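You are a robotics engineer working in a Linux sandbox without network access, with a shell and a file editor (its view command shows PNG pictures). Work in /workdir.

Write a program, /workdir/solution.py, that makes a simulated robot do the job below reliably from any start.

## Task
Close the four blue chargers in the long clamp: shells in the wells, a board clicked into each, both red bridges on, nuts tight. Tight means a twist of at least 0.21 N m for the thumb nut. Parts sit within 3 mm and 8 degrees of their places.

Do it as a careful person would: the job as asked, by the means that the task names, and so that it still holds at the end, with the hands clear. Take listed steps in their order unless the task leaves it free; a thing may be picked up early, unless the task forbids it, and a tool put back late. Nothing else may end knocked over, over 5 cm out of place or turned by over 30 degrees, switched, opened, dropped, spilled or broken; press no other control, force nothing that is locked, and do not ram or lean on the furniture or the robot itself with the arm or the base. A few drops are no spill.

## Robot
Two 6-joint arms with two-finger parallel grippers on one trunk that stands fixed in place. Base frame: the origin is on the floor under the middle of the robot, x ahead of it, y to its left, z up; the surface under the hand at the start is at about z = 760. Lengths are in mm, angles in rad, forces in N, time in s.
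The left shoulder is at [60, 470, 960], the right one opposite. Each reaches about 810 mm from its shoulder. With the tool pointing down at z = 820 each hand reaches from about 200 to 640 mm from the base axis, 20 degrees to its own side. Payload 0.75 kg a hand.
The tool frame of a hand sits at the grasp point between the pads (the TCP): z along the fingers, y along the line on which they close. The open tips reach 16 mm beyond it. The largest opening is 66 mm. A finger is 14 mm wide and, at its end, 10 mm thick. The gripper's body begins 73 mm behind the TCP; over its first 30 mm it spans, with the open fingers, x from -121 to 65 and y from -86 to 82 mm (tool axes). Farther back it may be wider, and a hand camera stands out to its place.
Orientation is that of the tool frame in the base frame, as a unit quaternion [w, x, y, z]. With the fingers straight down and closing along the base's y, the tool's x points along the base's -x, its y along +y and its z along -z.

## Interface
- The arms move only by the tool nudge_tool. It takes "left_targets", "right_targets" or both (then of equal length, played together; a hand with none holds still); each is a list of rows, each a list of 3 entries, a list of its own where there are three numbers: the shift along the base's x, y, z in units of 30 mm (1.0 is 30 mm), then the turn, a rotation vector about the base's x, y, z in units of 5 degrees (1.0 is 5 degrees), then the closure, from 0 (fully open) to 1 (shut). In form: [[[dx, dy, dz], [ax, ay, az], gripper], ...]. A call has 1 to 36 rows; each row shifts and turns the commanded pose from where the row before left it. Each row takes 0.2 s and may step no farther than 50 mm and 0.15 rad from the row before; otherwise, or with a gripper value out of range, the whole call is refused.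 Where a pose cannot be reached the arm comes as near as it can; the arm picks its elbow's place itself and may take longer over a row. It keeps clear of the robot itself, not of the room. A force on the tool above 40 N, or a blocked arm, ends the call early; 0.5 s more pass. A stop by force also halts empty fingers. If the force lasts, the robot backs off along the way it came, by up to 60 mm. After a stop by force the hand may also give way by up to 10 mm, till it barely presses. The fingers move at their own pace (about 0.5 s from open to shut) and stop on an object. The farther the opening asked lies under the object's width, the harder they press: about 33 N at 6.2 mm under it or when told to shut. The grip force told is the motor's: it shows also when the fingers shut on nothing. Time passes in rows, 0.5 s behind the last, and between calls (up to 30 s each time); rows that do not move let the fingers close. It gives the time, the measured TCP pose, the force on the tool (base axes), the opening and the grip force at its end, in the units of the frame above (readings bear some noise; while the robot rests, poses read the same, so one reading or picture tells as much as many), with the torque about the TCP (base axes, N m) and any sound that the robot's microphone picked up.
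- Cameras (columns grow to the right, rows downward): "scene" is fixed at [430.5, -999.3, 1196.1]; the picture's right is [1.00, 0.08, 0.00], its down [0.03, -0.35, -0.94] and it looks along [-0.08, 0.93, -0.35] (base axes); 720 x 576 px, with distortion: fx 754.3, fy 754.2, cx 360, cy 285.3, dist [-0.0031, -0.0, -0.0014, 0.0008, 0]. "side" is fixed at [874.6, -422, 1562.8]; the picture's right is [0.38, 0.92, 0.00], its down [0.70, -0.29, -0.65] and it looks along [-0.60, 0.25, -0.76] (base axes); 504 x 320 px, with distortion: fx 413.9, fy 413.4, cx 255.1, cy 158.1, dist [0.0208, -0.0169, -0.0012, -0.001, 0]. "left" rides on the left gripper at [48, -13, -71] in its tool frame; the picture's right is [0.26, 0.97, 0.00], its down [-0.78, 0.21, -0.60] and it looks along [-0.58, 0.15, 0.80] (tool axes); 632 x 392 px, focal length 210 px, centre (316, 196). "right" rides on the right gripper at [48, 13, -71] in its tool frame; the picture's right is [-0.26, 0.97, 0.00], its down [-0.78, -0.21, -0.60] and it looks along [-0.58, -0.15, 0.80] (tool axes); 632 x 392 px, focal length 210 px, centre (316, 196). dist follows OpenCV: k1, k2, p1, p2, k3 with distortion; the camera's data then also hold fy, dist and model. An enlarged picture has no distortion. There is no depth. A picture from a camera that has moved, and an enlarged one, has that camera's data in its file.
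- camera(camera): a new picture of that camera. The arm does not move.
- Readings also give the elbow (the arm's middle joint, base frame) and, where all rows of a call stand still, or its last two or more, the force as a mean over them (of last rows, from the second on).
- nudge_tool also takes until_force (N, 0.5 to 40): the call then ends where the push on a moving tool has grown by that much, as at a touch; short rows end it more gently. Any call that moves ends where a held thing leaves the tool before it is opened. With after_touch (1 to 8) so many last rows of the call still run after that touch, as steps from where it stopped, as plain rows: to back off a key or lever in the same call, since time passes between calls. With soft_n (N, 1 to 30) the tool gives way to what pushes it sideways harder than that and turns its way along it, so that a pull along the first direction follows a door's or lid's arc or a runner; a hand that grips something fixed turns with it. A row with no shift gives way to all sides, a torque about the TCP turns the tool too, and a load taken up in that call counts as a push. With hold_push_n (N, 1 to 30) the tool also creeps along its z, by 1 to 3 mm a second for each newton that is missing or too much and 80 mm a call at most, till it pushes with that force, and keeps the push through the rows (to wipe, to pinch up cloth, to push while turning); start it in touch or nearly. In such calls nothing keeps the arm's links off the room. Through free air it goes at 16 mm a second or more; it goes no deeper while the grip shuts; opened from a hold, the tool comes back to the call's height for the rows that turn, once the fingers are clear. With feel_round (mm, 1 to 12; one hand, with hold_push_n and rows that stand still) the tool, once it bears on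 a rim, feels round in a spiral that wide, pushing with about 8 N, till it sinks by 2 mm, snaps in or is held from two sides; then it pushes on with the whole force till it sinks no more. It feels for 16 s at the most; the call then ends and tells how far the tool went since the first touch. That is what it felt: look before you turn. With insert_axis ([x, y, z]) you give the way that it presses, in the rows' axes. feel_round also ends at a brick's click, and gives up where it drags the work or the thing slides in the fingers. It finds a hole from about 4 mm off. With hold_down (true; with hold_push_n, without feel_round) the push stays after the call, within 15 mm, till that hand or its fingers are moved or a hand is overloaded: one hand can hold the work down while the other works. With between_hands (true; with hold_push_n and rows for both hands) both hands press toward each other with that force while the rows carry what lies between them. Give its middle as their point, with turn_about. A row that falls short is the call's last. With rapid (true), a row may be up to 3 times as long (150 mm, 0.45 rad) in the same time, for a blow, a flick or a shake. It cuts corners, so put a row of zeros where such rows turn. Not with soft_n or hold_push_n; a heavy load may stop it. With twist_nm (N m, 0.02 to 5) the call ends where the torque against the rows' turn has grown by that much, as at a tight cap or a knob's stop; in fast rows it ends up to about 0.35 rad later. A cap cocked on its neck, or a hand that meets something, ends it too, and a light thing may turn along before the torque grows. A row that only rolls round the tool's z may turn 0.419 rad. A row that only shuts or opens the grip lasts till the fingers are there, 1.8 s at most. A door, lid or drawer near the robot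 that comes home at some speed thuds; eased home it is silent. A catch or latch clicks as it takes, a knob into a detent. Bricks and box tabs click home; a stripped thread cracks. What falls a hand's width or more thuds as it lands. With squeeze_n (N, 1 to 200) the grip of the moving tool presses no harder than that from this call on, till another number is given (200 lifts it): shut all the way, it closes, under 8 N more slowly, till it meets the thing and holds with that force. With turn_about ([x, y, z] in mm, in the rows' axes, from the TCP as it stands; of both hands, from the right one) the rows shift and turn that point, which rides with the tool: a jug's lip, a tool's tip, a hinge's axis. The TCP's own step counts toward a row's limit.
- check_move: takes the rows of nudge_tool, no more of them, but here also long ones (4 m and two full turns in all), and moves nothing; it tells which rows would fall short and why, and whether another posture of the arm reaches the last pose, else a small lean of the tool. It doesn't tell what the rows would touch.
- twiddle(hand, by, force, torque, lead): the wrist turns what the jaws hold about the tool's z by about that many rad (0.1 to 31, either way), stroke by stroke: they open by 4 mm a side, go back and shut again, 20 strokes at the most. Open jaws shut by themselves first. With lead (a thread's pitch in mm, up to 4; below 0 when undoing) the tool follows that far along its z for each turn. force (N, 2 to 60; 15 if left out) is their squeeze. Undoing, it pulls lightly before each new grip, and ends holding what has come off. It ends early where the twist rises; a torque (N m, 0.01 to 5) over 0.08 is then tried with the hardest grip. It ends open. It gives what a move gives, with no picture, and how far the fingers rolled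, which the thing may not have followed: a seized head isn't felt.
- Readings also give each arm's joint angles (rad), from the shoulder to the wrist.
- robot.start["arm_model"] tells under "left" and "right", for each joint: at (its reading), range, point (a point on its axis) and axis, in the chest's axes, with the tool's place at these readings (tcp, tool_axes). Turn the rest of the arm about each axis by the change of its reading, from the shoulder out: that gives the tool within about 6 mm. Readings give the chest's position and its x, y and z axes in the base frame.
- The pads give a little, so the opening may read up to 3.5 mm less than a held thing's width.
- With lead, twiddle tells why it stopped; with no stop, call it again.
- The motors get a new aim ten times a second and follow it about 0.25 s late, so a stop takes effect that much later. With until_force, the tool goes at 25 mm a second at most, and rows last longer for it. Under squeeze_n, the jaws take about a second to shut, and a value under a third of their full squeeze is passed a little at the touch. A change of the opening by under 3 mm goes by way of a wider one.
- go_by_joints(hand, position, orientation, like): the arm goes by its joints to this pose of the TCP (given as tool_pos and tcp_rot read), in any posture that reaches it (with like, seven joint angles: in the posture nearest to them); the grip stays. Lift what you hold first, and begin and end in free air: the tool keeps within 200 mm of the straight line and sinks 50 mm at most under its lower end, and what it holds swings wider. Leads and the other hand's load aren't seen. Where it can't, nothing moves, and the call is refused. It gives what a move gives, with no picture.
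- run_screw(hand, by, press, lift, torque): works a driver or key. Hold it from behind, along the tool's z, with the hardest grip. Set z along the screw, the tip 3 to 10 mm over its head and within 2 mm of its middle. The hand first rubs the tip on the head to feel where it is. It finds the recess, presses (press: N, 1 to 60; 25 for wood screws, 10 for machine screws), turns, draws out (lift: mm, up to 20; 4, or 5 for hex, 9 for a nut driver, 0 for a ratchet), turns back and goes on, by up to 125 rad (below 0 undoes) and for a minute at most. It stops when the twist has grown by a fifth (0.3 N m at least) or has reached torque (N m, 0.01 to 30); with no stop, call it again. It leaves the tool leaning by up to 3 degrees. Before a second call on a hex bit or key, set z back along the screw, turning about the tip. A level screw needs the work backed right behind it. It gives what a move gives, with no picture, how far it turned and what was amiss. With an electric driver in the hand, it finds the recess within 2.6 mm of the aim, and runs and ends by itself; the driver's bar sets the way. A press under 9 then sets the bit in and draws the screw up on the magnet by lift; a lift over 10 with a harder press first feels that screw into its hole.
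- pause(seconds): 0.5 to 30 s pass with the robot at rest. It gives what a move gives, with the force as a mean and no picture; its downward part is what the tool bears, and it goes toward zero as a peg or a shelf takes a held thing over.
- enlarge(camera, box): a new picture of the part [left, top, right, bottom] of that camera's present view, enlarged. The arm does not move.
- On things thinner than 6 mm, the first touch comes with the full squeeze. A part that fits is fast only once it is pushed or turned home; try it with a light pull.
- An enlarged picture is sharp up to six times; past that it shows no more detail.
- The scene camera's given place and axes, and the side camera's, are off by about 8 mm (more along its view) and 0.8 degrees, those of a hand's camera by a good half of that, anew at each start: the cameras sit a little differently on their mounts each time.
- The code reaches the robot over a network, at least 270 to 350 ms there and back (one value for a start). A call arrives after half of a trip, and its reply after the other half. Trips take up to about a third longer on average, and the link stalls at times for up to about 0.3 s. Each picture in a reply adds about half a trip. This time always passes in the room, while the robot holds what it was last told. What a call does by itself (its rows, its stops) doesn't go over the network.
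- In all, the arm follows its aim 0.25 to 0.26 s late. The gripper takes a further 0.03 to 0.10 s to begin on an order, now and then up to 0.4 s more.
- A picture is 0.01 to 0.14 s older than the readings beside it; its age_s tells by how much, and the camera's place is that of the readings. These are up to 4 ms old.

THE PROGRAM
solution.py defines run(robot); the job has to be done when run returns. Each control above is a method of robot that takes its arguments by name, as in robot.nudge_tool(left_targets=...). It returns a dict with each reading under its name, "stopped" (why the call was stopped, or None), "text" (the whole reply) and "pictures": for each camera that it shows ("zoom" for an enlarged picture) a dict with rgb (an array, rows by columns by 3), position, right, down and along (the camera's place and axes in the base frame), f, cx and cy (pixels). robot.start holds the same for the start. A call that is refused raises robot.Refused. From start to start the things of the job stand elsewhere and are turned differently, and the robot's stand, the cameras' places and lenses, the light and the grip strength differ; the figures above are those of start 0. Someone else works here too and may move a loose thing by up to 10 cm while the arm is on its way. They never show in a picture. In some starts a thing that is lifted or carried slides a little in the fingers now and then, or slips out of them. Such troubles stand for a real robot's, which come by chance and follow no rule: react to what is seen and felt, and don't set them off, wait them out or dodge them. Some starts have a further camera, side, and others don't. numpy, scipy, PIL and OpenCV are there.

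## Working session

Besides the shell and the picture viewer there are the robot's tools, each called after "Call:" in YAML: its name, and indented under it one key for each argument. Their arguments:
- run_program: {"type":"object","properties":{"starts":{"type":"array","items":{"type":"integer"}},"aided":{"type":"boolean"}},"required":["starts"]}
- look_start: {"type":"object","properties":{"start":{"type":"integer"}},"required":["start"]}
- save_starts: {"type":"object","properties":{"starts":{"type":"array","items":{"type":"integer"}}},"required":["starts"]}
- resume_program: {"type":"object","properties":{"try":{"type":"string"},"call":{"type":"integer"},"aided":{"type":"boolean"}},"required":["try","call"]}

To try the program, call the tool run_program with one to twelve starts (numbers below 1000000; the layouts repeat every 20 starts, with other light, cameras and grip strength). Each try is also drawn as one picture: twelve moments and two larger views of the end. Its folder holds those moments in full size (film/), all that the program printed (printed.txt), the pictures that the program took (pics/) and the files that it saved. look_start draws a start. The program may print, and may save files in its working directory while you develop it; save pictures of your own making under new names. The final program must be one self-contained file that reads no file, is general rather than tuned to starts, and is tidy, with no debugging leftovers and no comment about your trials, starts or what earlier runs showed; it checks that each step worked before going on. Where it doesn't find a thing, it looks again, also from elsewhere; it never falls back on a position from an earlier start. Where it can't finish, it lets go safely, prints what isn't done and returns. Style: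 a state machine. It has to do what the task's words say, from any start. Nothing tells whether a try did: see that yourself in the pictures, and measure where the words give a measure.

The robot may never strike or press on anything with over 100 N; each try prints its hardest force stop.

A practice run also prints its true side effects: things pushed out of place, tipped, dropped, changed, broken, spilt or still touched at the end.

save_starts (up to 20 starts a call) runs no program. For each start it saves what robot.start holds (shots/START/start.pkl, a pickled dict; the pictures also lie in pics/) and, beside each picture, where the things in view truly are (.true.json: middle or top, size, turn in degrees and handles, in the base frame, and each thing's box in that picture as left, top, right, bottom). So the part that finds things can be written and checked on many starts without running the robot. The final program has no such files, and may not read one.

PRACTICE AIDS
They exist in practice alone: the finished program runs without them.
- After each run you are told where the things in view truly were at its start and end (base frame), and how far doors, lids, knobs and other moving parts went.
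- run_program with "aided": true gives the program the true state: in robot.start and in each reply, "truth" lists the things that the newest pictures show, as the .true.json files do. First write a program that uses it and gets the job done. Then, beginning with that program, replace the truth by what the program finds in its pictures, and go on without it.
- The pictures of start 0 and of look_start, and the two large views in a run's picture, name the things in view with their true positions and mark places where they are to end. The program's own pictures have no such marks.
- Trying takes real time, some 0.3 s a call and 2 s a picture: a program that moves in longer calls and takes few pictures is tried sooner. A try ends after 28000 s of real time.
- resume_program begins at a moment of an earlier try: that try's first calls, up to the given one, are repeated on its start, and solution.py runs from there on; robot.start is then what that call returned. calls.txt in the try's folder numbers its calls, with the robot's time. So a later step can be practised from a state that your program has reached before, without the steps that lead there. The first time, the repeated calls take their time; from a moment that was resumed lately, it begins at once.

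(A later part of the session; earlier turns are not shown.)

```bash
cd /workdir/dev; time python3 e32.py 039 034 031 036 038 2>&1 | cut -c1-260
```

```text
031_start161 | 1 | [ 0.3  0.2  0.3 -1.3 -0.7 -0.4] | end | [ 0.4  0.2  0.3 -1.9 -0.7  0. ] | clamp doubt[79, 61, 64, 7, 7, 7] n155 s0.82/146 True moved [-8, 2, 7, 1] | tray doubt[7, 7, 11, 1, 2, 1] n362 s0.92/362 True moved [0, -2, 0, 0] | tray doubt[5, 5, 5, 
031_start162 | 2 | [ 0.9  0.2  0.  -3.3 -0.8  3.1] | end | [ 1.8  0.2 -0.  -4.2 -0.9  3.8] | tray doubt[58, 54, 31, 7, 7, 8] n259 s0.89/264 True moved [-3, -14, -4, -4] | tray doubt[10, 7, 7, 1, 2, 1] n83 s0.75/75 True moved [-3, -3, 2, 0]
031_start163 | 3 | [-0.7  0.2 -0.1  1.4  0.5 -0.8] | end | [-1.  -0.1 -0.   1.6  0.7 -0.6] | tray doubt[55, 54, 35, 7, 7, 7] n268 s0.97/273 True moved [-8, 5, 2, 2] | tray doubt[12, 10, 12, 2, 2, 1] n94 s0.95/98 True moved [0, 4, 0, 0]
031_start165 | 5 | [ 0.4  0.3  0.  -1.8 -0.7  1.5] | end | [ 1.9  0.4 -0.2 -3.3 -0.9  2.7] | clamp doubt[78, 59, 63, 7, 7, 7] n122 s0.89/119 True moved [-20, -5, 6, -1] | tray doubt[7, 7, 11, 1, 2, 1] n285 s0.80/285 True moved [1, 0, -1, 0] | tray doubt[5, 6, 
031_start166 | 6 | [ 0.8  0.  -0.2  0.9 -1.4 -3. ] | end | [ 0.7  0.4 -0.4  0.1 -2.1 -4.4] | tray doubt[60, 62, 42, 7, 7, 7] n121 s0.99/155 True moved [3, 34, -4, 5]
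031_start167 | 7 | [-0.6 -0.3  0.   2.9 -2.6  3.4] | end | [-0.3  0.   0.   2.5 -3.3  3.5] | clamp doubt[83, 68, 64, 7, 7, 7] n125 s1.00/188 True moved [-11, 12, -30, -5] | tray doubt[6, 8, 11, 1, 2, 1] n264 s0.98/264 True moved [-2, 1, 4, 0] | tray doubt[6, 6
031_start168 | 8 | [ 1.1  0.2  0.2 -2.9 -2.3  0.6] | end | [ 1.5  0.3  0.  -2.8 -2.2  1.8] | clamp doubt[71, 53, 63, 7, 7, 7] n99 s0.94/102 True moved [-15, 8, -4, 1]
031_start169 | 9 | [ 0.5  0.   0.2 -2.3  0.6 -2.6] | end | [0. 0. 0. 0. 0. 0.] | clamp doubt[78, 64, 62, 7, 7, 7] n115 s0.97/67 True moved [11, -2, 17, 3] | tray doubt[10, 15, 16, 1, 3, 1] n257 s0.76/257 True moved [2, -5, -5, 0] | tray doubt[5, 6, 5, 1, 2, 1]
031_start172 | 12 | [-0.2  0.2  0.1  0.7 -0.2 -0.2] | end | [-0.1  0.   0.3  0.5 -0.4  0. ] | clamp doubt[80, 59, 69, 7, 7, 7] n86 s0.88/88 True moved [4, 4, -1, 1] | tray doubt[10, 10, 13, 1, 3, 2] n263 s0.98/264 True moved [0, 1, 1, 0]
031_start174 | 14 | [-0.8 -0.4  0.2  3.4 -0.5  0.8] | end | [-0.9 -0.4  0.2  3.9 -0.7  0.7] | clamp doubt[77, 56, 66, 7, 7, 7] n79 s0.93/104 True moved [6, 11, -21, -2] | tray doubt[8, 8, 11, 1, 3, 2] n265 s0.96/263 True moved [-1, -1, 2, 0] | tray doubt[6, 6,
031_start178 | 18 | [-0.1 -0.3  0.4 -0.8 -1.1  3.5] | end | [ 0.5 -0.   0.1 -1.6 -1.4  3.8] | clamp doubt[83, 61, 66, 7, 7, 7] n119 s0.99/101 True moved [-34, -10, -7, -5] | tray doubt[7, 9, 11, 1, 2, 1] n352 s0.97/349 True moved [1, 1, 2, 0] | tray doubt[6, 5
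031_start179 | 19 | [-0.3  0.2  0.2 -0.4 -0.2 -1.2] | end | [ 0.1 -0.   0.2 -0.9  0.1 -0.9] | clamp doubt[69, 52, 59, 7, 7, 7] n83 s0.86/84 True moved [1, 2, 2, 2] | tray doubt[8, 8, 10, 2, 3, 2] n297 s0.94/297 True moved [0, -1, 0, 0] | tray doubt[5, 5, 5, 1,
034_start180 | 0 | [ 1.1  0.3  0.1 -3.8  2.3  1.1] | end | [0. 0. 0. 0. 0. 0.] | tray doubt[58, 54, 37, 7, 6, 8] n252 s0.99/243 True moved [-7, -22, 9, -1]
034_start183 | 3 | [-1.1  0.2 -0.   1.6  0.3 -0.8] | end | [-1.  -0.2  0.3  1.7  0.4 -0.4] | clamp doubt[79, 53, 69, 7, 7, 7] n68 s0.86/74 True moved [0, 12, -3, 2] | tray doubt[10, 8, 12, 2, 3, 2] n317 s0.97/313 True moved [-1, -2, -3, 1] | tray doubt[8, 7, 9
034_start184 | 4 | [ 0.2 -0.   0.1  1.   0.2 -1.4] | end | [ 0.1  0.2  0.1  0.2 -1.1 -2.6] | clamp doubt[79, 61, 67, 7, 7, 7] n94 s0.83/80 True moved [21, 9, 0, 2] | tray doubt[10, 12, 14, 1, 3, 1] n241 s0.84/246 True moved [-1, 0, 0, 0]
034_start185 | 5 | [ 1.2  0.3  0.2 -2.2 -1.2  2.1] | end | [ 1.8  0.2  0.3 -3.2 -1.3  2.6] | tray doubt[60, 55, 29, 7, 7, 7] n356 s0.98/345 True moved [-7, -5, 4, -1] | tray doubt[4, 5, 5, 1, 1, 1] n143 s1.00/142 True moved [0, 0, 1, 0]
034_start187 | 7 | [-1.1 -0.3  0.2  3.2 -2.9  2.4] | end | [-0.3  0.1 -0.3  2.4 -3.2  3.3] | clamp doubt[72, 57, 58, 7, 7, 7] n137 s0.95/173 True moved [-18, 11, -32, -5] | tray doubt[6, 6, 10, 1, 2, 1] n297 s0.98/298 True moved [-2, 3, 6, 0] | tray doubt[4, 4
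034_start190 | 10 | [ 0.9  0.2  0.2 -3.1 -2.5 -1.5] | end | [ 1.7  0.3 -0.  -4.  -2.3 -0.9] | clamp doubt[78, 62, 64, 7, 6, 7] n86 s0.81/139 True moved [-16, 18, -8, 3] | tray doubt[7, 7, 12, 1, 3, 1] n298 s0.81/298 True moved [0, -1, -1, 0] | tray doubt[8, 8,
034_start191 | 11 | [-0.7 -0.   0.3  0.6  1.4  0. ] | end | [-0.7 -0.2  0.4  0.9  1.3 -0.3] | clamp doubt[72, 53, 65, 7, 7, 7] n70 s0.94/56 True moved [1, -13, 8, -1] | tray doubt[13, 11, 12, 2, 3, 3] n255 s0.99/257 True moved [-1, -1, 0, 0] | tray doubt[7, 6,
034_start193 | 13 | [-0.1 -0.1  0.1  1.8 -1.7  0.1] | end | [-0.1  0.1 -0.3  1.6 -1.7 -0.1] | clamp doubt[71, 53, 61, 7, 7, 7] n103 s0.87/136 True moved [3, 15, -16, -1] | tray doubt[6, 6, 10, 1, 3, 1] n346 s0.95/347 True moved [-1, 1, 2, 0] | tray doubt[7, 6,
034_start195 | 15 | [-0.2 -0.   0.1  1.3 -1.3 -0.3] | end | [-0.4  0.1 -0.1  1.1 -1.2 -0.6] | clamp doubt[70, 53, 61, 7, 7, 7] n109 s0.96/128 True moved [4, 5, -13, -1] | tray doubt[6, 7, 10, 1, 3, 1] n271 s0.95/270 True moved [-1, 3, 4, 0] | tray doubt[8, 6, 
034_start196 | 16 | [-0.5  0.3  0.3 -0.3 -0.2  0.9] | end | [-0.3  0.1  0.5 -0.6 -0.4  0.3] | clamp doubt[75, 53, 68, 7, 7, 7] n50 s0.86/39 True moved [-13, -10, 8, -2]
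034_start197 | 17 | [ 0.3 -0.2  0.2 -0.9 -1.6 -2.2] | end | [ 0.3  0.   0.1 -1.  -2.3 -2.2] | clamp doubt[78, 63, 60, 7, 6, 7] n93 s0.97/94 True moved [9, 12, -7, 1] | tray doubt[8, 14, 16, 1, 3, 1] n307 s0.99/303 True moved [0, -4, -2, 0] | tray doubt[7, 9, 7
034_start199 | 19 | [-0.5  0.1  0.1 -0.6 -0.1 -1.5] | end | [ 0.1 -0.1  0.4 -0.9  0.2 -0.6] | clamp doubt[70, 57, 58, 7, 7, 7] n141 s0.97/150 True moved [-2, 0, 2, 2] | tray doubt[6, 7, 11, 1, 3, 1] n274 s0.97/274 True moved [0, 0, 2, 0] | tray doubt[5, 6, 5, 
036_start200 | 0 | [ 0.4  0.3  0.2 -3.5  2.1  0.1] | end | [ 0.5  0.3  0.2 -3.2  2.2  0.3] | clamp doubt[83, 58, 69, 7, 6, 7] n94 s0.39/110 False moved [2, 16, -1, 5] | tray doubt[61, 57, 37, 7, 6, 7] n246 s0.88/250 True moved [-14, -25, 10, 0]
036_start203 | 3 | [-0.9  0.   0.1  1.5  0.6 -0.7] | end | [-0.8 -0.1  0.2  1.4  0.5 -0.6] | clamp doubt[79, 53, 68, 7, 7, 7] n68 s0.90/72 True moved [4, 9, -2, 2] | tray doubt[9, 9, 12, 2, 3, 2] n308 s0.99/309 True moved [-1, -1, -3, 1] | tray doubt[8, 7, 10,
036_start211 | 11 | [-0.2  0.   0.2  0.2  1.1  0.4] | end | [-0.6 -0.   0.2  0.8  1.5  0.1] | clamp doubt[79, 62, 64, 7, 6, 7] n136 s0.95/111 True moved [3, -13, 11, -1]
036_start213 | 13 | [-0.3 -0.1  0.2  1.7 -1.8  0.1] | end | [-0.2  0.1  0.1  1.7 -1.5  0.4] | clamp doubt[79, 62, 61, 7, 6, 7] n74 s0.96/93 True moved [2, 23, -6, 0] | tray doubt[8, 13, 16, 1, 3, 1] n287 s0.93/286 True moved [-1, -2, 2, 0] | tray doubt[11, 9, 
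036_start215 | 15 | [-0.2 -0.   0.2  1.3 -1.3 -0.4] | end | [-0.2 -0.   0.1  1.3 -0.9 -0.2] | clamp doubt[70, 53, 60, 7, 7, 7] n111 s0.95/133 True moved [6, 6, -13, -1] | tray doubt[5, 7, 10, 1, 3, 1] n274 s0.98/276 True moved [-1, 2, 4, 0] | tray doubt[9, 6, 
036_start216 | 16 | [-0.5  0.4  0.3 -0.  -0.2  0.5] | end | [-0.4  0.4  0.3 -0.1  0.1  0.5] | clamp doubt[78, 56, 65, 7, 7, 7] n79 s0.94/75 True moved [-8, -11, 4, -1]
038_start220 | 0 | [ 0.1  0.2  0.  -0.9 -0.3 -0.9] | end | [0. 0. 0. 0. 0. 0.] | clamp doubt[87, 65, 73, 7, 6, 7] n52 s0.80/53 True moved [-4, 10, 7, 2] | tray doubt[12, 16, 17, 1, 3, 2] n203 s0.43/235 False moved [6, -33, -45, 1]
038_start222 | 2 | [ 0.2  0.1 -0.1 -3.  -0.7  1.9] | end | [ 0.4  0.  -0.  -3.3 -0.9  2. ] | tray doubt[64, 66, 34, 7, 7, 7] n271 s0.88/259 True moved [-14, -20, -8, -3] | tray doubt[10, 9, 10, 2, 2, 1] n76 s0.94/73 True moved [-1, -2, 2, 0]
038_start227 | 7 | [-0.7 -0.1  0.3  3.1 -2.9  3. ] | end | [-0.3  0.3 -0.2  2.7 -3.1  3.2] | clamp doubt[72, 61, 58, 7, 7, 7] n159 s0.92/197 True moved [-7, 8, -27, -5] | tray doubt[7, 7, 12, 1, 2, 1] n274 s0.99/274 True moved [-3, 1, 7, 0] | tray doubt[7, 6, 
038_start233 | 13 | [-0.1  0.   0.1  1.8 -2.   0.1] | end | [-0.2  0.1 -0.2  1.8 -1.6  0.1] | clamp doubt[70, 53, 60, 7, 7, 7] n117 s0.93/148 True moved [1, 15, -16, -1] | tray doubt[5, 5, 10, 1, 3, 1] n345 s0.98/345 True moved [-1, 1, 3, 0] | tray doubt[8, 6,
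038_start236 | 16 | [-0.6  0.3  0.3 -0.1 -0.1  1. ] | end | [-0.4  0.5 -0.   0.1  0.4  1.1] | clamp doubt[75, 53, 68, 7, 7, 7] n74 s0.85/63 True moved [-14, -10, 6, -1] | tray doubt[14, 11, 13, 2, 3, 3] n287 s0.94/287 True moved [-1, 1, 3, 0] | tray doubt[8, 7
038_start237 | 17 | [ 0.3 -0.3  0.3 -0.7 -1.9 -2.3] | end | [ 0.2 -0.1  0.1 -0.8 -1.9 -2.5] | clamp doubt[79, 64, 60, 7, 6, 7] n184 s0.85/167 True moved [10, 13, -15, 1] | tray doubt[7, 7, 12, 1, 3, 1] n298 s0.98/298 True moved [-2, 0, 2, 0] | tray doubt[10, 9
039_start1001 | 1 | [ 0.7  0.2  0.3 -1.3 -0.9 -0.7] | end | [ 0.4  0.3  0.1 -1.8 -1.  -0.6] | clamp doubt[78, 55, 65, 7, 7, 7] n70 s0.98/69 True moved [5, -1, 3, 2] | tray doubt[11, 10, 12, 2, 3, 3] n282 s0.99/282 True moved [-2, 2, 2, 0] | tray doubt[4, 4, 4,
039_start1002 | 2 | [ 0.4  0.3 -0.  -3.3 -0.6  2.8] | end | [ 1.9  0.3 -0.  -4.2 -0.8  4. ] | clamp doubt[80, 64, 64, 7, 7, 9] n119 s0.59/164 False moved [-26, 16, -8, -1] | tray doubt[72, 64, 33, 7, 7, 9] n287 s0.96/279 True moved [-14, -23, -2, -4] | tray do
039_start1003 | 3 | [-0.8  0.2 -0.1  1.4  0.6 -0.3] | end | [-0.9 -0.1  0.1  1.5  0.7 -0.2] | clamp doubt[79, 53, 68, 7, 7, 7] n63 s0.88/68 True moved [-1, 7, -2, 2] | tray doubt[10, 9, 12, 2, 3, 3] n303 s0.99/303 True moved [-3, 1, -2, 1] | tray doubt[11, 8, 
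039_start1004 | 4 | [ 0.2 -0.   0.1  0.4 -0.2 -2. ] | end | [ 0.   0.3 -0.1 -0.1 -0.9 -2.7] | clamp doubt[78, 60, 68, 7, 7, 7] n74 s1.00/50 True moved [19, 10, -1, 2] | tray doubt[11, 16, 16, 1, 3, 2] n204 s0.98/202 True moved [-1, -1, 0, 0]
039_start1006 | 6 | [0. 0. 0. 0. 0. 0.] | end | [ 0.6  0.4 -0.4 -0.  -1.8 -4.2]
039_start1007 | 7 | [-0.6 -0.3  0.3  3.3 -2.4  3.8] | end | [-0.5  0.2 -0.3  2.4 -3.4  3.4] | clamp doubt[71, 56, 58, 7, 7, 8] n135 s0.83/164 True moved [-18, 12, -26, -6] | tray doubt[6, 6, 11, 1, 2, 1] n301 s0.86/301 True moved [-1, 0, 3, 0] | tray doubt[6, 
039_start1008 | 8 | [ 1.   0.3  0.3 -2.5 -2.4  1.2] | end | [ 1.3  0.2  0.  -2.8 -2.2  1.3] | clamp doubt[75, 60, 62, 7, 6, 7] n67 s0.87/132 True moved [-24, 14, -5, 0] | tray doubt[13, 7, 8, 1, 1, 1] n252 s0.95/240 True moved [-1, 1, 5, 0]
039_start1009 | 9 | [ 0.5 -0.1  0.1 -2.4  0.7 -2.6] | end | [ 1.5  0.2  0.  -3.3  0.3 -2. ] | clamp doubt[81, 67, 63, 7, 7, 7] n172 s0.96/132 True moved [11, -9, 11, 2] | tray doubt[8, 9, 12, 1, 2, 1] n250 s0.93/249 True moved [0, -2, -3, 0] | tray doubt[5, 6,
039_start1012 | 12 | [-0.2  0.2  0.1  0.6 -0.2 -0.1] | end | [-0.1  0.1 -0.1  0.9 -0.1  0.2] | clamp doubt[80, 63, 69, 7, 6, 7] n98 s1.00/88 True moved [5, -2, -1, 0] | tray doubt[11, 15, 17, 1, 3, 1] n201 s0.99/203 True moved [-2, 3, 4, 0]
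039_start1014 | 14 | [-0.9 -0.4  0.2  3.8 -0.7  0.2] | end | [-0.8 -0.5  0.2  3.7 -0.6  0.5] | clamp doubt[74, 55, 63, 7, 7, 7] n94 s0.95/128 True moved [11, 10, -24, -1] | clamp doubt[10, 7, 11, 1, 2, 1] n124 s0.96/123 True moved [-1, -2, 1, 0] | tray doubt[3
039_start1016 | 16 | [-0.7  0.2  0.4  0.4 -0.2  0.3] | end | [-0.5  0.7 -0.5 -0.5 -0.   0.2] | clamp doubt[83, 62, 66, 7, 6, 7] n176 s0.81/165 True moved [-7, -6, 5, -1] | tray doubt[7, 7, 11, 1, 2, 1] n276 s0.90/275 True moved [-1, 1, 3, 0] | tray doubt[10, 8
039_start1018 | 18 | [-0.2 -0.1  0.4 -1.3 -1.3  3.8] | end | [ 0.7 -0.2  0.3 -1.7 -1.3  4.5] | clamp doubt[85, 61, 67, 7, 7, 8] n119 s0.95/92 True moved [-48, -13, -6, -7]
real	2m42.354s
user	3m41.681s
sys	0m6.324s
```

```bash
cd /workdir; cat src/80_plans.py src/90_job.py
```

```text
# ------------------------------------------------------------------ choosing hands and grips

HOVER = 26.0                # a held part waits this far over the mouth of its seat
TILTS = range(0, 53, 4)     # a hand reaches farther with its fingers leaning outward
RELAY_COST = 14.0           # in degrees of tilt

Plan = namedtuple("Plan", "cost hand part spin grip seat")


def gripping(kind, tilt=0.0, along=0.0):
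    """The tool's pose on a part: closing across it, the camera toward its +y."""
    return shift(0, along, -kind.bite / 3) @ turn(x=tilt) @ ACROSS @ shift(z=2 / 3 * kind.bite - TIP_Z)


def facing(hand):
    """Seats are taken so that the hand leans, and its camera looks, toward the other hand's side."""
    return turn(z=0 if hand.name == "right" else 180)


def tipping(height, start, end):
    """The tool's way as it tips a part about a point at this height over the mat, from one lean to another."""
    return [shift(z=height) @ turn(*lean) @ ACROSS @ shift(-TIP_X, 0, 5 - TIP_Z) for lean in np.linspace(start, end, 6)]


# A bridge falls flat once it is past its tipping point; a nut is first stood on its rim and then set on its boss.
RIGHTINGS = {EDGEWISE_BRIDGE: [tipping(17, (0, 0), (0, 42))],
             EDGEWISE_NUT: [tipping(14, (30, 0), (-46, 0))],
             UPTURNED_NUT: [tipping(height, (30, 0), (-46, 0)) for height in (10.5, 14)]}


class Planner:
    def __init__(self, bench, right, left):
        self.bench, self.right, self.left = bench, right, left

    def strain(self, hand, tool, kind, blocks):
        """What speaks against a pose of the tool: infinite if it is out of reach or meets something."""
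        lifted = shift(z=35) @ tool
        if not (hand.reaches(tool) and hand.reaches(lifted)):
            return np.inf
        room = clearance(carry(tool, hand_surface(kind.opening)), blocks)
        return 4 * max(6 - room, 0) + 0.8 * max(22 - hand.stretch(lifted), 0) if room > -2 else np.inf

    def end_strain(self, hand, seat, grip, blocks):
        return self.strain(hand, self.bench.pose(seat) @ shift(z=seat.leeway) @ facing(hand) @ grip, seat.kind, blocks)

    def moves(self, hand, part, seats):
        """The ways in which one hand can bring a part to one of the seats."""
        kind, pose, blocks = part.kind, self.bench.pose(part), self.bench.blocks(part)
        spins = [turn(z=spin) @ facing(hand) for spin in kind.spins]
        for tilt in TILTS:
            ways = []
            for along in (0, -15, 15, -30, 30) if kind is BRIDGE else (0,):
                grip = gripping(kind, tilt, along)
                starts = [self.strain(hand, pose @ spin @ grip, kind, blocks)
                          + abs(wrap(heading(pose @ spin @ facing(hand)))) / 100 for spin in spins]
                for seat in seats if min(starts) < np.inf else ():
                    if not (tilt and seat in NUT_SEATS):
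                        cost = tilt + abs(along) / 2 + min(starts) + self.end_strain(hand, seat, grip, blocks)
                        ways += [Plan(cost, hand, part, spins[np.argmin(starts)], grip, seat)] * int(cost < np.inf)
            yield from ways
            if len({way.seat for way in ways if way.cost < tilt + 6}) == len(seats):
                return

    def onward_cost(self, rest, seat):
        stand_in = Part(rest.kind, rest.carrier, rest.local)
        return min((way.cost for way in self.moves(self.right, stand_in, [seat])), default=np.inf)

    def bare_spots(self, kind, *near):
        """The places on the mat with room for a part, the nearest first."""
        roomy, blocks = {(x, y) for x, y, room in self.bench.spots if room > kind.half[1] + 12}, self.bench.blocks()
        return (spot for spot in sorted(roomy, key=lambda spot: norm(np.subtract(spot, near)))
                if clearance([(*spot, TABLE)], blocks) > kind.half[1] + 6)

    def rests(self, kind):
        """Where a part can be left for another grip."""
        seats = [rest for rest in RESTS if rest.kind is kind and self.bench.located(rest)]
        if kind in (BRIDGE, NUT):
            nearest = self.bare_spots(kind, 300, -200 if kind is NUT else 0)
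            seats += [Seat(kind, None, shift(x, y, TABLE + kind.height), 0) for x, y in islice(nearest, 4)]
        return [rest for rest in seats if not self.bench.occupant(rest)]

    def turning_places(self, hand, part):
        """Places on the bare mat where the hand has room to right a fallen part, with its wrist well bent throughout."""
        kind, blocks = part.kind, self.bench.blocks(part)
        for (x, y), yaw in product(islice(self.bare_spots(kind, 300, -300 * hand.side), 0, 40, 2), range(0, 360, 30)):
            place = shift(x, y, TABLE) @ turn(z=yaw)
            tools = [place @ facing(hand) @ tool for tool in RIGHTINGS[kind][0]]
            if all(hand.joints_at(tool)[4] > 0.4 and self.strain(hand, tool, kind, blocks) == 0 for tool in tools):
                yield Seat(kind, None, place @ shift(z=kind.height), 0)

    def salvage(self, seat):
        """The best move that brings a fallen part to where it can be righted; None if there is none."""
        fallen = [part for part in self.bench.parts if part.kind in FALLEN.get(seat.kind, ())]
        ways = [way for hand, part in product((self.right, self.left), fallen)
                for place in islice(self.turning_places(hand, part), 3) for way in self.moves(hand, part, [place])]
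        return min(ways, key=lambda way: way.cost, default=None)

    def route(self, seat):
        """The best next move toward filling the seat, directly or by way of a rest; None if there is none."""
        spares = self.bench.spares(seat)
        ways = [way for hand in (self.right, self.left)[:1 + (seat.kind is SHELL)] for part in spares
                for way in self.moves(hand, part, [seat])]
        if spares and min((way.cost for way in ways), default=np.inf) > 24:
            onward = {rest: self.onward_cost(rest, seat) for rest in self.rests(seat.kind) if rest is not seat}
            rests = [rest for rest, cost in onward.items() if cost < np.inf]
            for hand, part in product((self.left, self.right), spares if rests else ()):
                if hand is self.left or part.carrier is None:
                    ways += [way._replace(cost=RELAY_COST + max(way.cost, onward[way.seat]) + way.cost / 10)
                             for way in self.moves(hand, part, rests)]
        return min(ways, key=lambda way: way.cost) if ways else self.salvage(seat)

    def detour(self, plan, seat):
        """The plan for a part that is already held, changed to end at a rest on its way to the seat; or None."""
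        blocks = self.bench.blocks(plan.part)
        ways = [plan._replace(cost=self.end_strain(plan.hand, rest, plan.grip, blocks) + self.onward_cost(rest, seat),
                              seat=rest) for rest in self.rests(seat.kind)]
        return min((way for way in ways if way.cost < np.inf), key=lambda way: way.cost, default=None)

    def forecast(self, seats):
        """The cost of filling these seats in this order."""
        parts, fitted, total = self.bench.parts, self.bench.fitted, 0.0
        self.bench.parts, self.bench.fitted = [replace(part) for part in parts], []
        for seat in seats:
            for _ in range(3):
                plan = self.route(seat)
                total += plan.cost if plan else 1000
                if plan:
                    plan.part.carrier, plan.part.local = plan.seat.carrier, plan.seat.local
                if plan and plan.seat is seat:
                    self.bench.fitted.append(plan.part)
                    break
        self.bench.parts, self.bench.fitted = parts, fitted
        return total

    def well_order(self):
        """A leaning hand wants empty wells behind it, but the well nearest the tray may be needed as a rest."""
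        return min((SHELL_SEATS, SHELL_SEATS[1:] + SHELL_SEATS[:1]), key=self.forecast)


# ------------------------------------------------------------------ the job

CLEAR_HEIGHT = 875.0        # on the way, nothing hangs lower than this
MOST_TROUBLES, MOST_POPS = 40, 80       # for one seat
OVERSHOOT = 10.0            # a part is let down at most this far past its seat
STROKE = 2.6                # rad that the last joint turns to either side
MOST_STROKES = 14
LIGHT_GRIP, FULL_GRIP = 12, 200
SEATED_TWIST, LEAST_TWIST, GOOD_TWIST = 0.1, 0.235, 0.27    # N m as read, with room for the wrist's friction
PROBES = [(0, 0), (0, 0), (0.9, 0), (-0.9, 0), (0, 2), (0, -2), (1.8, 0), (-1.8, 0)]    # aims at a seat, try by try


def vantage(x, y, z, pitch, yaw):
    return shift(x, y, z) @ turn(y=pitch) @ turn(z=yaw) @ DOWN


PARKS = {"right": vantage(300, -400, 1080, 0, -60), "left": vantage(300, 300, 1080, 0, -15)}
VANTAGES = {"right": [vantage(380, -260, 1100, 8, 15), vantage(490, -260, 1060, 8, 15), vantage(450, -200, 1000, 0, -60),
                      vantage(450, -500, 1020, 0, -90), vantage(330, -130, 1020, 0, -90)],
            "left": [PARKS["left"], vantage(480, 280, 1060, 8, -15), vantage(420, 260, 1020, 0, 60),
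                     vantage(330, 130, 1020, 0, 90)]}


class Job:
    """The state machine: each state is a method that gives the next one."""

    def __init__(self, robot):
        self.link = Link(robot)
        self.right, self.left = Hand(self.link, "right"), Hand(self.link, "left")
        self.bench = Bench([self.right, self.left])
        self.planner = Planner(self.bench, self.right, self.left)
        self.open_seats = list(JOB)
        self.hand = self.right      # the hand at work; the other one is parked
        self.plan = None
        self.origin = None          # where the part in hand was taken from
        self.twist = 0.0            # how tight the nut at work has been turned
        self.troubles = self.pops = self.probes = self.strokes = self.silent_presses = 0

    def run(self):
        state = self.survey
        while state:
            try:
                state = state()
            except Trouble as trouble:
                print(f"Trouble: {trouble}.")
                self.troubles += trouble.weight
                state = self.recover if self.troubles <= MOST_TROUBLES else self.give_up

    # ---- moving and looking

    def employ(self, hand):
        if hand is not self.hand:
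            self.travel(PARKS[self.hand.name])
        self.hand = hand

    def travel(self, goal):
        """Moves up, across and down, unless the goal is close by."""
        hand, goal = self.hand, self.hand.drawn_in(goal)
        hang = TIP_Z + (hand.load.kind.height if hand.load else 0)
        vias = [hand.drawn_in(shift(z=CLEAR_HEIGHT + hang - pose[2, 3]) @ pose)
                for pose in (hand.pose, goal) if pose[2, 3] - hang < CLEAR_HEIGHT]
        step = gap(hand.pose, goal)
        hand.sweep(*(vias if norm(step[:2]) > 30 or norm(step[3:]) > 40 else []), goal, pace=20 if hand.load else 35)

    def look(self):
        shot = self.hand.develop(self.hand.picture())
        self.bench.observe(shot)
        return shot

    def views(self):
        """Shots from where the hand is, then from higher up, then from farther back."""
        yield self.look()
        for step in (shift(z=30), shift(y=-25 * self.hand.side, z=20)):
            self.hand.sweep(self.hand.drawn_in(step @ self.hand.pose))
            yield self.look()

    def seat_pose(self):
        """Where the part is to end, turned as the hand will hold it there."""
        seat = self.plan.seat
        pose = self.bench.pose(seat)
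        if seat in BOARD_SEATS:
            shell = self.bench.pose(self.bench.occupant(Part(SHELL, CLAMP, seat.local)))
            pose = shift(*shell[:2, 3], pose[2, 3]) @ turn(z=heading(shell))
        if seat in NUT_SEATS:
            return pose @ turn(z=np.degrees(self.hand.joints_at(pose @ self.plan.grip)[5] + STROKE))
        return pose @ facing(self.hand)

    def standing(self):
        """How high the part stands over its seat."""
        return self.bench.pose(self.plan.part)[2, 3] - self.bench.pose(self.plan.seat)[2, 3]

    def unclicked(self):
        """How many of the boards in the clamp have not been heard to click, or have popped out again."""
        return sum(bool(self.bench.occupant(seat)) for seat in BOARD_SEATS) - self.link.clicks

    # ---- states: finding

    def survey(self):
        """Both cameras learn how they sit on their hands, and find the fixtures and the parts."""
        shots = []
        for hand, count in ((self.left, 1), (self.right, 3)):
            pictures = [self.link.robot.start["pictures"][hand.name]]
            hand.take_command()
            for pose in VANTAGES[hand.name][:count]:
                hand.sweep(pose)
                pictures.append(hand.picture())
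            self.bench.atlas.set_mount(hand, hand.find_mount(pictures))
            shots = [hand.develop(picture) for picture in pictures] + shots
        for step in (self.bench.observe, self.bench.take_stock):
            for shot in shots:
                shot.hand.situate(shot)
                step(shot)
        self.open_seats[:4] = self.planner.well_order()
        return self.choose

    def choose(self):
        if not self.open_seats:
            return self.finish
        self.plan = self.planner.route(self.open_seats[0])
        return self.approach if self.plan else self.search

    def search(self):
        """Looks from one place after another until there is a way to go on."""
        seat, self.bench.spots = self.open_seats[0], []
        for hand in (self.hand, self.left if self.hand is self.right else self.right):
            self.employ(hand)
            for pose in sorted(VANTAGES[hand.name], key=lambda pose: norm(gap(hand.pose, pose)[:2])):
                self.travel(pose)
                shot = self.look()
                self.bench.seek(shot, seat.kind)
                self.bench.recount(shot, seat.kind)
                if self.planner.route(seat):
                    return self.choose
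        raise Trouble(f"no {seat.kind.name} was found within reach", weight=15)

    def look_below(self):
        """Seeks a part that has slipped or been tipped over, however it has landed."""
        self.plan = None
        self.travel(shift(z=max(CLEAR_HEIGHT - self.hand.pose[2, 3], 0)) @ self.hand.pose)
        for shot in self.views():
            self.bench.seek(shot, self.open_seats[0].kind)
            if self.open_seats[0].kind is NUT:
                for kind in FALLEN[NUT]:
                    self.bench.spot(shot, kind, within=160)
        return self.choose

    # ---- states: bringing a part to its seat

    def approach(self):
        """Hovers over the part and makes sure of its place."""
        _, hand, part, spin, grip, _ = self.plan
        self.employ(hand)
        hand.closure, expected = closure_for(part.kind.opening), self.bench.pose(part)
        self.travel(shift(z=part.kind.bite + 26) @ at_rest(expected) @ spin @ grip)
        self.bench.atlas.loosen(TRAY)
        for shot in self.views():
            if part.kind is NUT and self.bench.upturned(shot, part):
                part.kind, self.plan = UPTURNED_NUT, None
                raise Trouble("the nut lies upside down")
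            if self.bench.located(part) and self.bench.confirm(shot, part, 10, part.kind.play):
                break
        else:
            if self.bench.located(part):
                self.bench.parts.remove(part)
            self.bench.seek(shot, self.open_seats[0].kind)
        if not self.bench.still_at(part, expected) or part not in self.bench.parts:
            raise Trouble(f"the {part.kind.name} is not where it was")
        return self.grasp

    def grasp(self):
        _, hand, part, spin, grip, _ = self.plan
        kind, pose, tips = part.kind, self.bench.pose(part), shift(z=TIP_Z)
        goal = at_rest(pose) @ spin @ grip
        step = gap(hand.pose, goal)
        if norm(step[:2]) > 5 or step[2] < -kind.bite - 40:
            hand.sweep(shift(z=kind.bite + 15) @ goal)
        if hand.lower(goal @ tips, tips, 3, aim=1.2) and gap(hand.pose, goal)[2] < -kind.bite / 2:
            raise Trouble(f"the fingers met something over the {kind.name}")
        hand.set_opening(0, squeeze_n=FULL_GRIP)
        if abs(hand.opening - 2 * kind.half[0] + 1) > 3:
            raise Trouble(f"the fingers closed to {hand.opening:.0f} mm on the {kind.name}")
        if gap(hand.pose, goal)[2] > 3:
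            raise Trouble(f"the fingers sank too far down the {kind.name}")
        self.origin = next((seat for seat in RESTS + JOB if self.bench.occupant(seat) is part),
                           Seat(kind, part.carrier, part.local @ spin @ facing(hand), 0))
        self.bench.pick_up(part, hand, pose @ spin)
        self.twist = self.probes = self.strokes = 0
        hand.rise(self.origin.depth + 8)
        return self.bring

    def bring(self):
        """Holds the part over its seat and looks at both."""
        hand, seat, expected = self.hand, self.plan.seat, self.seat_pose()
        self.travel(hand.placing(expected @ shift(z=seat.depth + HOVER)))
        hand.check_hold()
        self.bench.atlas.loosen(TRAY)
        if not any(self.bench.confirm_load(shot) for shot in self.views()):
            print(f"The {seat.kind.name} is felt but not seen in the fingers.")
        if seat.carrier is TRAY and not self.bench.still_at(seat, expected):
            self.plan = self.plan._replace(seat=None)
            raise Trouble("the tray is not where it was")
        if seat in NUT_SEATS and hand.holds_askew():
            self.plan = self.plan._replace(seat=None)
            raise Trouble("the nut lies askew in the fingers")
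        return self.insert

    def divert(self):
        """Finds a place to put down a part that cannot go where it was meant to."""
        for pose in VANTAGES[self.hand.name]:
            if plan := self.planner.detour(self.plan, self.open_seats[0]):
                self.plan = plan
                return self.bring
            self.travel(pose)
            self.bench.take_stock(self.look())
        raise Trouble(f"there is no place to put the {self.plan.part.kind.name} down", weight=15)

    def insert(self):
        hand, seat = self.hand, self.plan.seat
        pose = self.seat_pose() @ shift(*PROBES[self.probes % len(PROBES)])
        foot = shift(z=-min(seat.kind.height, 45))
        goal, point = pose @ foot, hand.load.local @ foot
        step = gap(hand.pose @ point, goal)
        if seat in NUT_SEATS:
            hand.take_command()
        if norm(step[:2]) > 5 or norm(step[3:]) > 4 or step[2] < -seat.depth - HOVER - 15:
            hand.sweep(hand.placing(pose @ shift(z=seat.depth + HOVER - 8)))
        met = hand.lower(goal @ shift(z=-OVERSHOOT), point, seat.depth + OVERSHOOT, push=5)
        hand.check_hold()
        if met and self.standing() < seat.leeway:
            return self.thread if seat in NUT_SEATS else self.release
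        self.probes += 1
        standing = self.standing()
        hand.rise(seat.depth - standing + 8)
        raise Trouble(f"the {seat.kind.name} stopped {standing:.0f} mm over its seat")

    def release(self):
        _, hand, part, _, _, seat = self.plan
        self.bench.put_down(hand, seat.carrier, shift(z=-self.standing()) @ upright(self.bench.pose(part)) @ facing(hand))
        hand.set_opening(part.kind.opening)
        hand.rise(part.kind.bite + 20, step=12)
        return self.click if seat in BOARD_SEATS else self.verify

    def turn_over(self):
        """Rights a fallen part: grips it, tips it in the air, sets it down and draws the fingers off it."""
        hand, part = self.hand, self.plan.part
        pose = self.bench.pose(part)
        place = shift(*pose[:2, 3], TABLE) @ turn(z=heading(pose)) @ facing(hand)
        for way in RIGHTINGS[part.kind]:
            aloft = [shift(z=20) @ place @ tool for tool in way]
            hand.sweep(aloft[0])
            if hand.lower(place @ way[0], np.eye(4), 10, aim=1.2):
                hand.rise(5)
            hand.set_opening(0)
            hand.rise(12)
            hand.sweep(*aloft[1:])
            hand.lower(shift(z=-8) @ place @ way[-1], np.eye(4), 15, aim=1.2, push=5)
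            hand.set_opening(part.kind.opening)
            hand.sweep(hand.pose @ shift(z=-25), *aloft[::-1])
        raise Trouble(f"the {part.kind.name} had to be righted")

    # ---- states: fastening

    def press(self, top):
        """Pushes down on a top face with the shut fingertips, until a click is heard."""
        hand, tips, clicks = self.hand, shift(TIP_X, 0, TIP_Z), self.link.clicks
        hand.closure = 1.0
        self.travel(shift(z=18) @ top @ ACROSS @ invert(tips))
        hand.lower(shift(z=-8) @ top @ ACROSS, tips, 14, aim=1.5, push=16, until=lambda: self.link.clicks > clicks)
        hand.rise(20, step=12)
        self.silent_presses = 0 if self.link.clicks > clicks else self.silent_presses + 1

    def settle_clicks(self):
        """Mends the count for sounds that went unheard: a board that stays silent under press after press is home."""
        if self.unclicked() < 0 or self.silent_presses >= 4:
            self.link.clicks += self.unclicked()
            self.silent_presses = 0

    def click(self):
        """Presses the board home, beside its socket."""
        for along in (8, -8):
            if self.unclicked() > 0:
                self.press(self.seat_pose() @ shift(y=along))
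        self.hand.set_opening(BOARD.opening)
        return self.verify

    def thread(self):
        """Gives the nut its first turn, so that it stays on the stud when it is let go."""
        hand = self.hand
        self.bench.put_down(hand, CLAMP, self.seat_pose() @ shift(z=self.standing()))
        hand.roll(STROKE, hand.told[:3, 3] + [0, 0, 3] - hand.pose_at(hand.command)[:3, 3])
        return self.screw

    def nut_miss(self):
        """The shift that brings the fingers to their place on the nut."""
        return gap(self.hand.pose, self.seat_pose() @ shift(z=self.standing() + TIP_Z - 11))[:3]

    def regrip(self, angle, squeeze):
        """Lets go of the nut, sees how far down it is, turns the wrist back and grips it again."""
        hand = self.hand
        hand.set_opening(NUT.opening + 1)
        self.bench.confirm(self.look(), self.plan.part, 3, (1, 1, 3, 1, 1, 0.1))
        hand.roll(angle)
        for _ in range(3):
            if norm(self.nut_miss() * [1, 1, 0.7]) > 2.5:
                hand.roll(angle + 1.3, 0.8 * self.nut_miss())
                hand.roll(angle)
        nudge = 0.7 * self.nut_miss() - [0, 0, 1]
        hand.set_opening(0, squeeze_n=squeeze)
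        if abs(hand.opening - 2 * NUT.half[0] + 1) > 3:
            raise Trouble(f"the fingers closed to {hand.opening:.0f} mm on the nut")
        return nudge

    def straddle(self):
        """Sets the open fingers round a nut that is on its stud."""
        hand, goal = self.hand, self.seat_pose() @ shift(z=self.standing() + 2) @ self.plan.grip
        self.travel(shift(z=35) @ goal)
        self.check_seat()
        hand.take_command()
        if hand.lower(goal, np.eye(4), 12, aim=1.5) and gap(hand.pose, goal)[2] < -4:
            raise Trouble("the fingers met something over the nut")
        return self.screw

    def screw(self):
        """One stroke of the wrist with a light grip; near the seat it goes in steps and stops where the nut begins to bear."""
        hand, nudge, twists = self.hand, self.regrip(-STROKE, LIGHT_GRIP), [0.0]
        self.strokes += 1
        angles = np.linspace(-STROKE, STROKE, 18 if self.standing() < 1.8 else 2)[1:]
        for angle in angles:
            hand.roll(angle, nudge / len(angles))
            twists.append(hand.twist)
            if self.standing() < 1.8 and np.mean(twists[-2:]) > SEATED_TWIST:
                return self.tighten
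        return self.screw if self.strokes < MOST_STROKES else self.tighten

    def tighten(self):
        """Turns the nut on in small steps with the full grip, until the mean twist is safely over the least that is asked."""
        hand, twists = self.hand, [0.0] * 8
        enough = max(GOOD_TWIST - 0.004 * self.pops, LEAST_TWIST)
        self.regrip(-1.0, FULL_GRIP)
        while hand.command[5] < STROKE and np.mean(twists[-8:]) < enough and self.unclicked() <= 0:
            hand.roll(hand.command[5] + (0.04 if max(twists[-3:]) > 1.5 * SEATED_TWIST else 0.1))
            twists.append(hand.twist)
        self.twist = np.mean(twists[-8:])
        if self.unclicked() > 0:
            hand.roll(hand.command[5] - 1.6)
            self.twist = 0.0
        hand.set_opening(NUT.opening)
        hand.rise(30, step=12)
        return self.reclick if self.unclicked() > 0 else self.verify

    def reclick(self):
        """Presses the boards home again, through the bridge under the slackened nut."""
        for seat in BOARD_SEATS:
            if abs(seat.local[1, 3] - self.plan.seat.local[1, 3]) < BRIDGE.half[1]:
                self.press(self.bench.pose(seat) @ shift(z=BRIDGE.height))
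        self.settle_clicks()
        self.hand.set_opening(NUT.opening)
        self.pops += 1
        print("A board popped under the load; the nut was slackened and the board pressed home again.")
        return self.straddle if self.pops <= MOST_POPS else self.give_up

    # ---- states: checking and ending

    def check_seat(self, felt=False):
        """Measures the part in its seat; one that is neither seen nor felt there is given up for lost."""
        part = self.plan.part
        spread = (2, 2, 2, 2, 2, min(part.kind.play[5], 3))
        if not any(self.bench.confirm(shot, part, 4, spread) for shot in self.views()) and not felt:
            self.bench.parts.remove(part)
            raise Trouble(f"the {part.kind.name} is not seen in its seat")

    def verify(self):
        """Looks whether the part sits where it was put."""
        part, seat = self.plan.part, self.plan.seat
        self.check_seat(felt=self.twist > 0 or seat in BOARD_SEATS and self.unclicked() <= 0)
        if seat is self.open_seats[0]:
            if self.standing() > 2.5:
                raise Trouble(f"the {part.kind.name} stands {self.standing():.1f} mm over its seat")
            if part.kind in (SHELL, BRIDGE) and abs(wrap(heading(part.local), 180)) > 5:
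                raise Trouble(f"the {part.kind.name} sits turned")
            self.settle_clicks()
            if self.unclicked() > 0:
                raise Trouble("a board is not clicked home")
            if part.kind is NUT and self.twist < LEAST_TWIST:
                raise Trouble("the nut is not yet tight")
            self.bench.fitted.append(part)
            self.open_seats.remove(seat)
            self.troubles = self.pops = 0
        return self.turn_over if part.kind in RIGHTINGS else self.choose

    def recover(self):
        """Goes on from whatever the hand still holds or has put down."""
        if not self.plan:
            return self.choose
        hand, part, seat = self.hand, self.plan.part, self.plan.seat
        if hand.load:
            hand.check_hold()
            return self.bring if seat else self.divert
        hand.set_opening(part.kind.opening)
        if part in self.bench.parts and (part.carrier is hand or part.kind in RIGHTINGS):
            self.bench.parts.remove(part)
            return self.look_below
        if hand.pose[2, 3] < CLEAR_HEIGHT:
            hand.rise(25, step=12)
        if self.bench.occupant(seat) is part and seat in BOARD_SEATS + NUT_SEATS:
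            return self.click if part.kind is BOARD else self.straddle
        return self.choose

    def give_up(self):
        """Puts back what the hand holds and lets go."""
        hand = self.hand
        if hand.load:
            self.plan, self.probes = self.plan._replace(seat=self.origin), 0
        for _ in range(4):
            with suppress(Trouble):
                if hand.load and self.plan.seat:
                    self.bring()
                    self.insert()
                    self.release()
        with suppress(Trouble):
            if hand.load:
                hand.lower(shift(z=TABLE - hand.pose[2, 3]) @ hand.pose, np.eye(4), 100)
        with suppress(Trouble):
            hand.load = None
            hand.set_opening(NUT.opening)
        return self.finish

    def finish(self):
        with suppress(Trouble):
            self.travel(PARKS[self.hand.name])
        for kind in (SHELL, BOARD, BRIDGE, NUT):
            if count := sum(seat.kind is kind for seat in self.open_seats):
                print(f"Not done: {count} x {kind.name}.")
        if not self.open_seats:
            print("Done: the four chargers are closed in the clamp and both nuts are tight.")


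def run(robot):
    Job(robot).run()
```

```bash
cd /workdir; cat src/*.py > solution.py; python3 -m py_compile solution.py && cp solution.py old/final_047.py && cp -r src old/src_047; head -30 solution.py; grep -n "open(\|truth\|pickle" solution.py
```

```text
from collections import namedtuple
from contextlib import suppress
from dataclasses import dataclass, replace
from itertools import combinations, islice, product

import cv2
import numpy as np
from scipy.spatial.transform import Rotation

# ------------------------------------------------------------------ geometry
# Lengths are in mm and turns in degrees; a pose is a 4 x 4 matrix.

norm = np.linalg.norm


def turn(x=0.0, y=0.0, z=0.0):
    """The pose that turns by a rotation vector."""
    pose = np.eye(4)
    pose[:3, :3] = cv2.Rodrigues(np.radians([x, y, z]))[0]
    return pose


def shift(x=0.0, y=0.0, z=0.0):
    pose = np.eye(4)
    pose[:3, 3] = x, y, z
    return pose


def frame(place, axes):
    pose = shift(*place)
```

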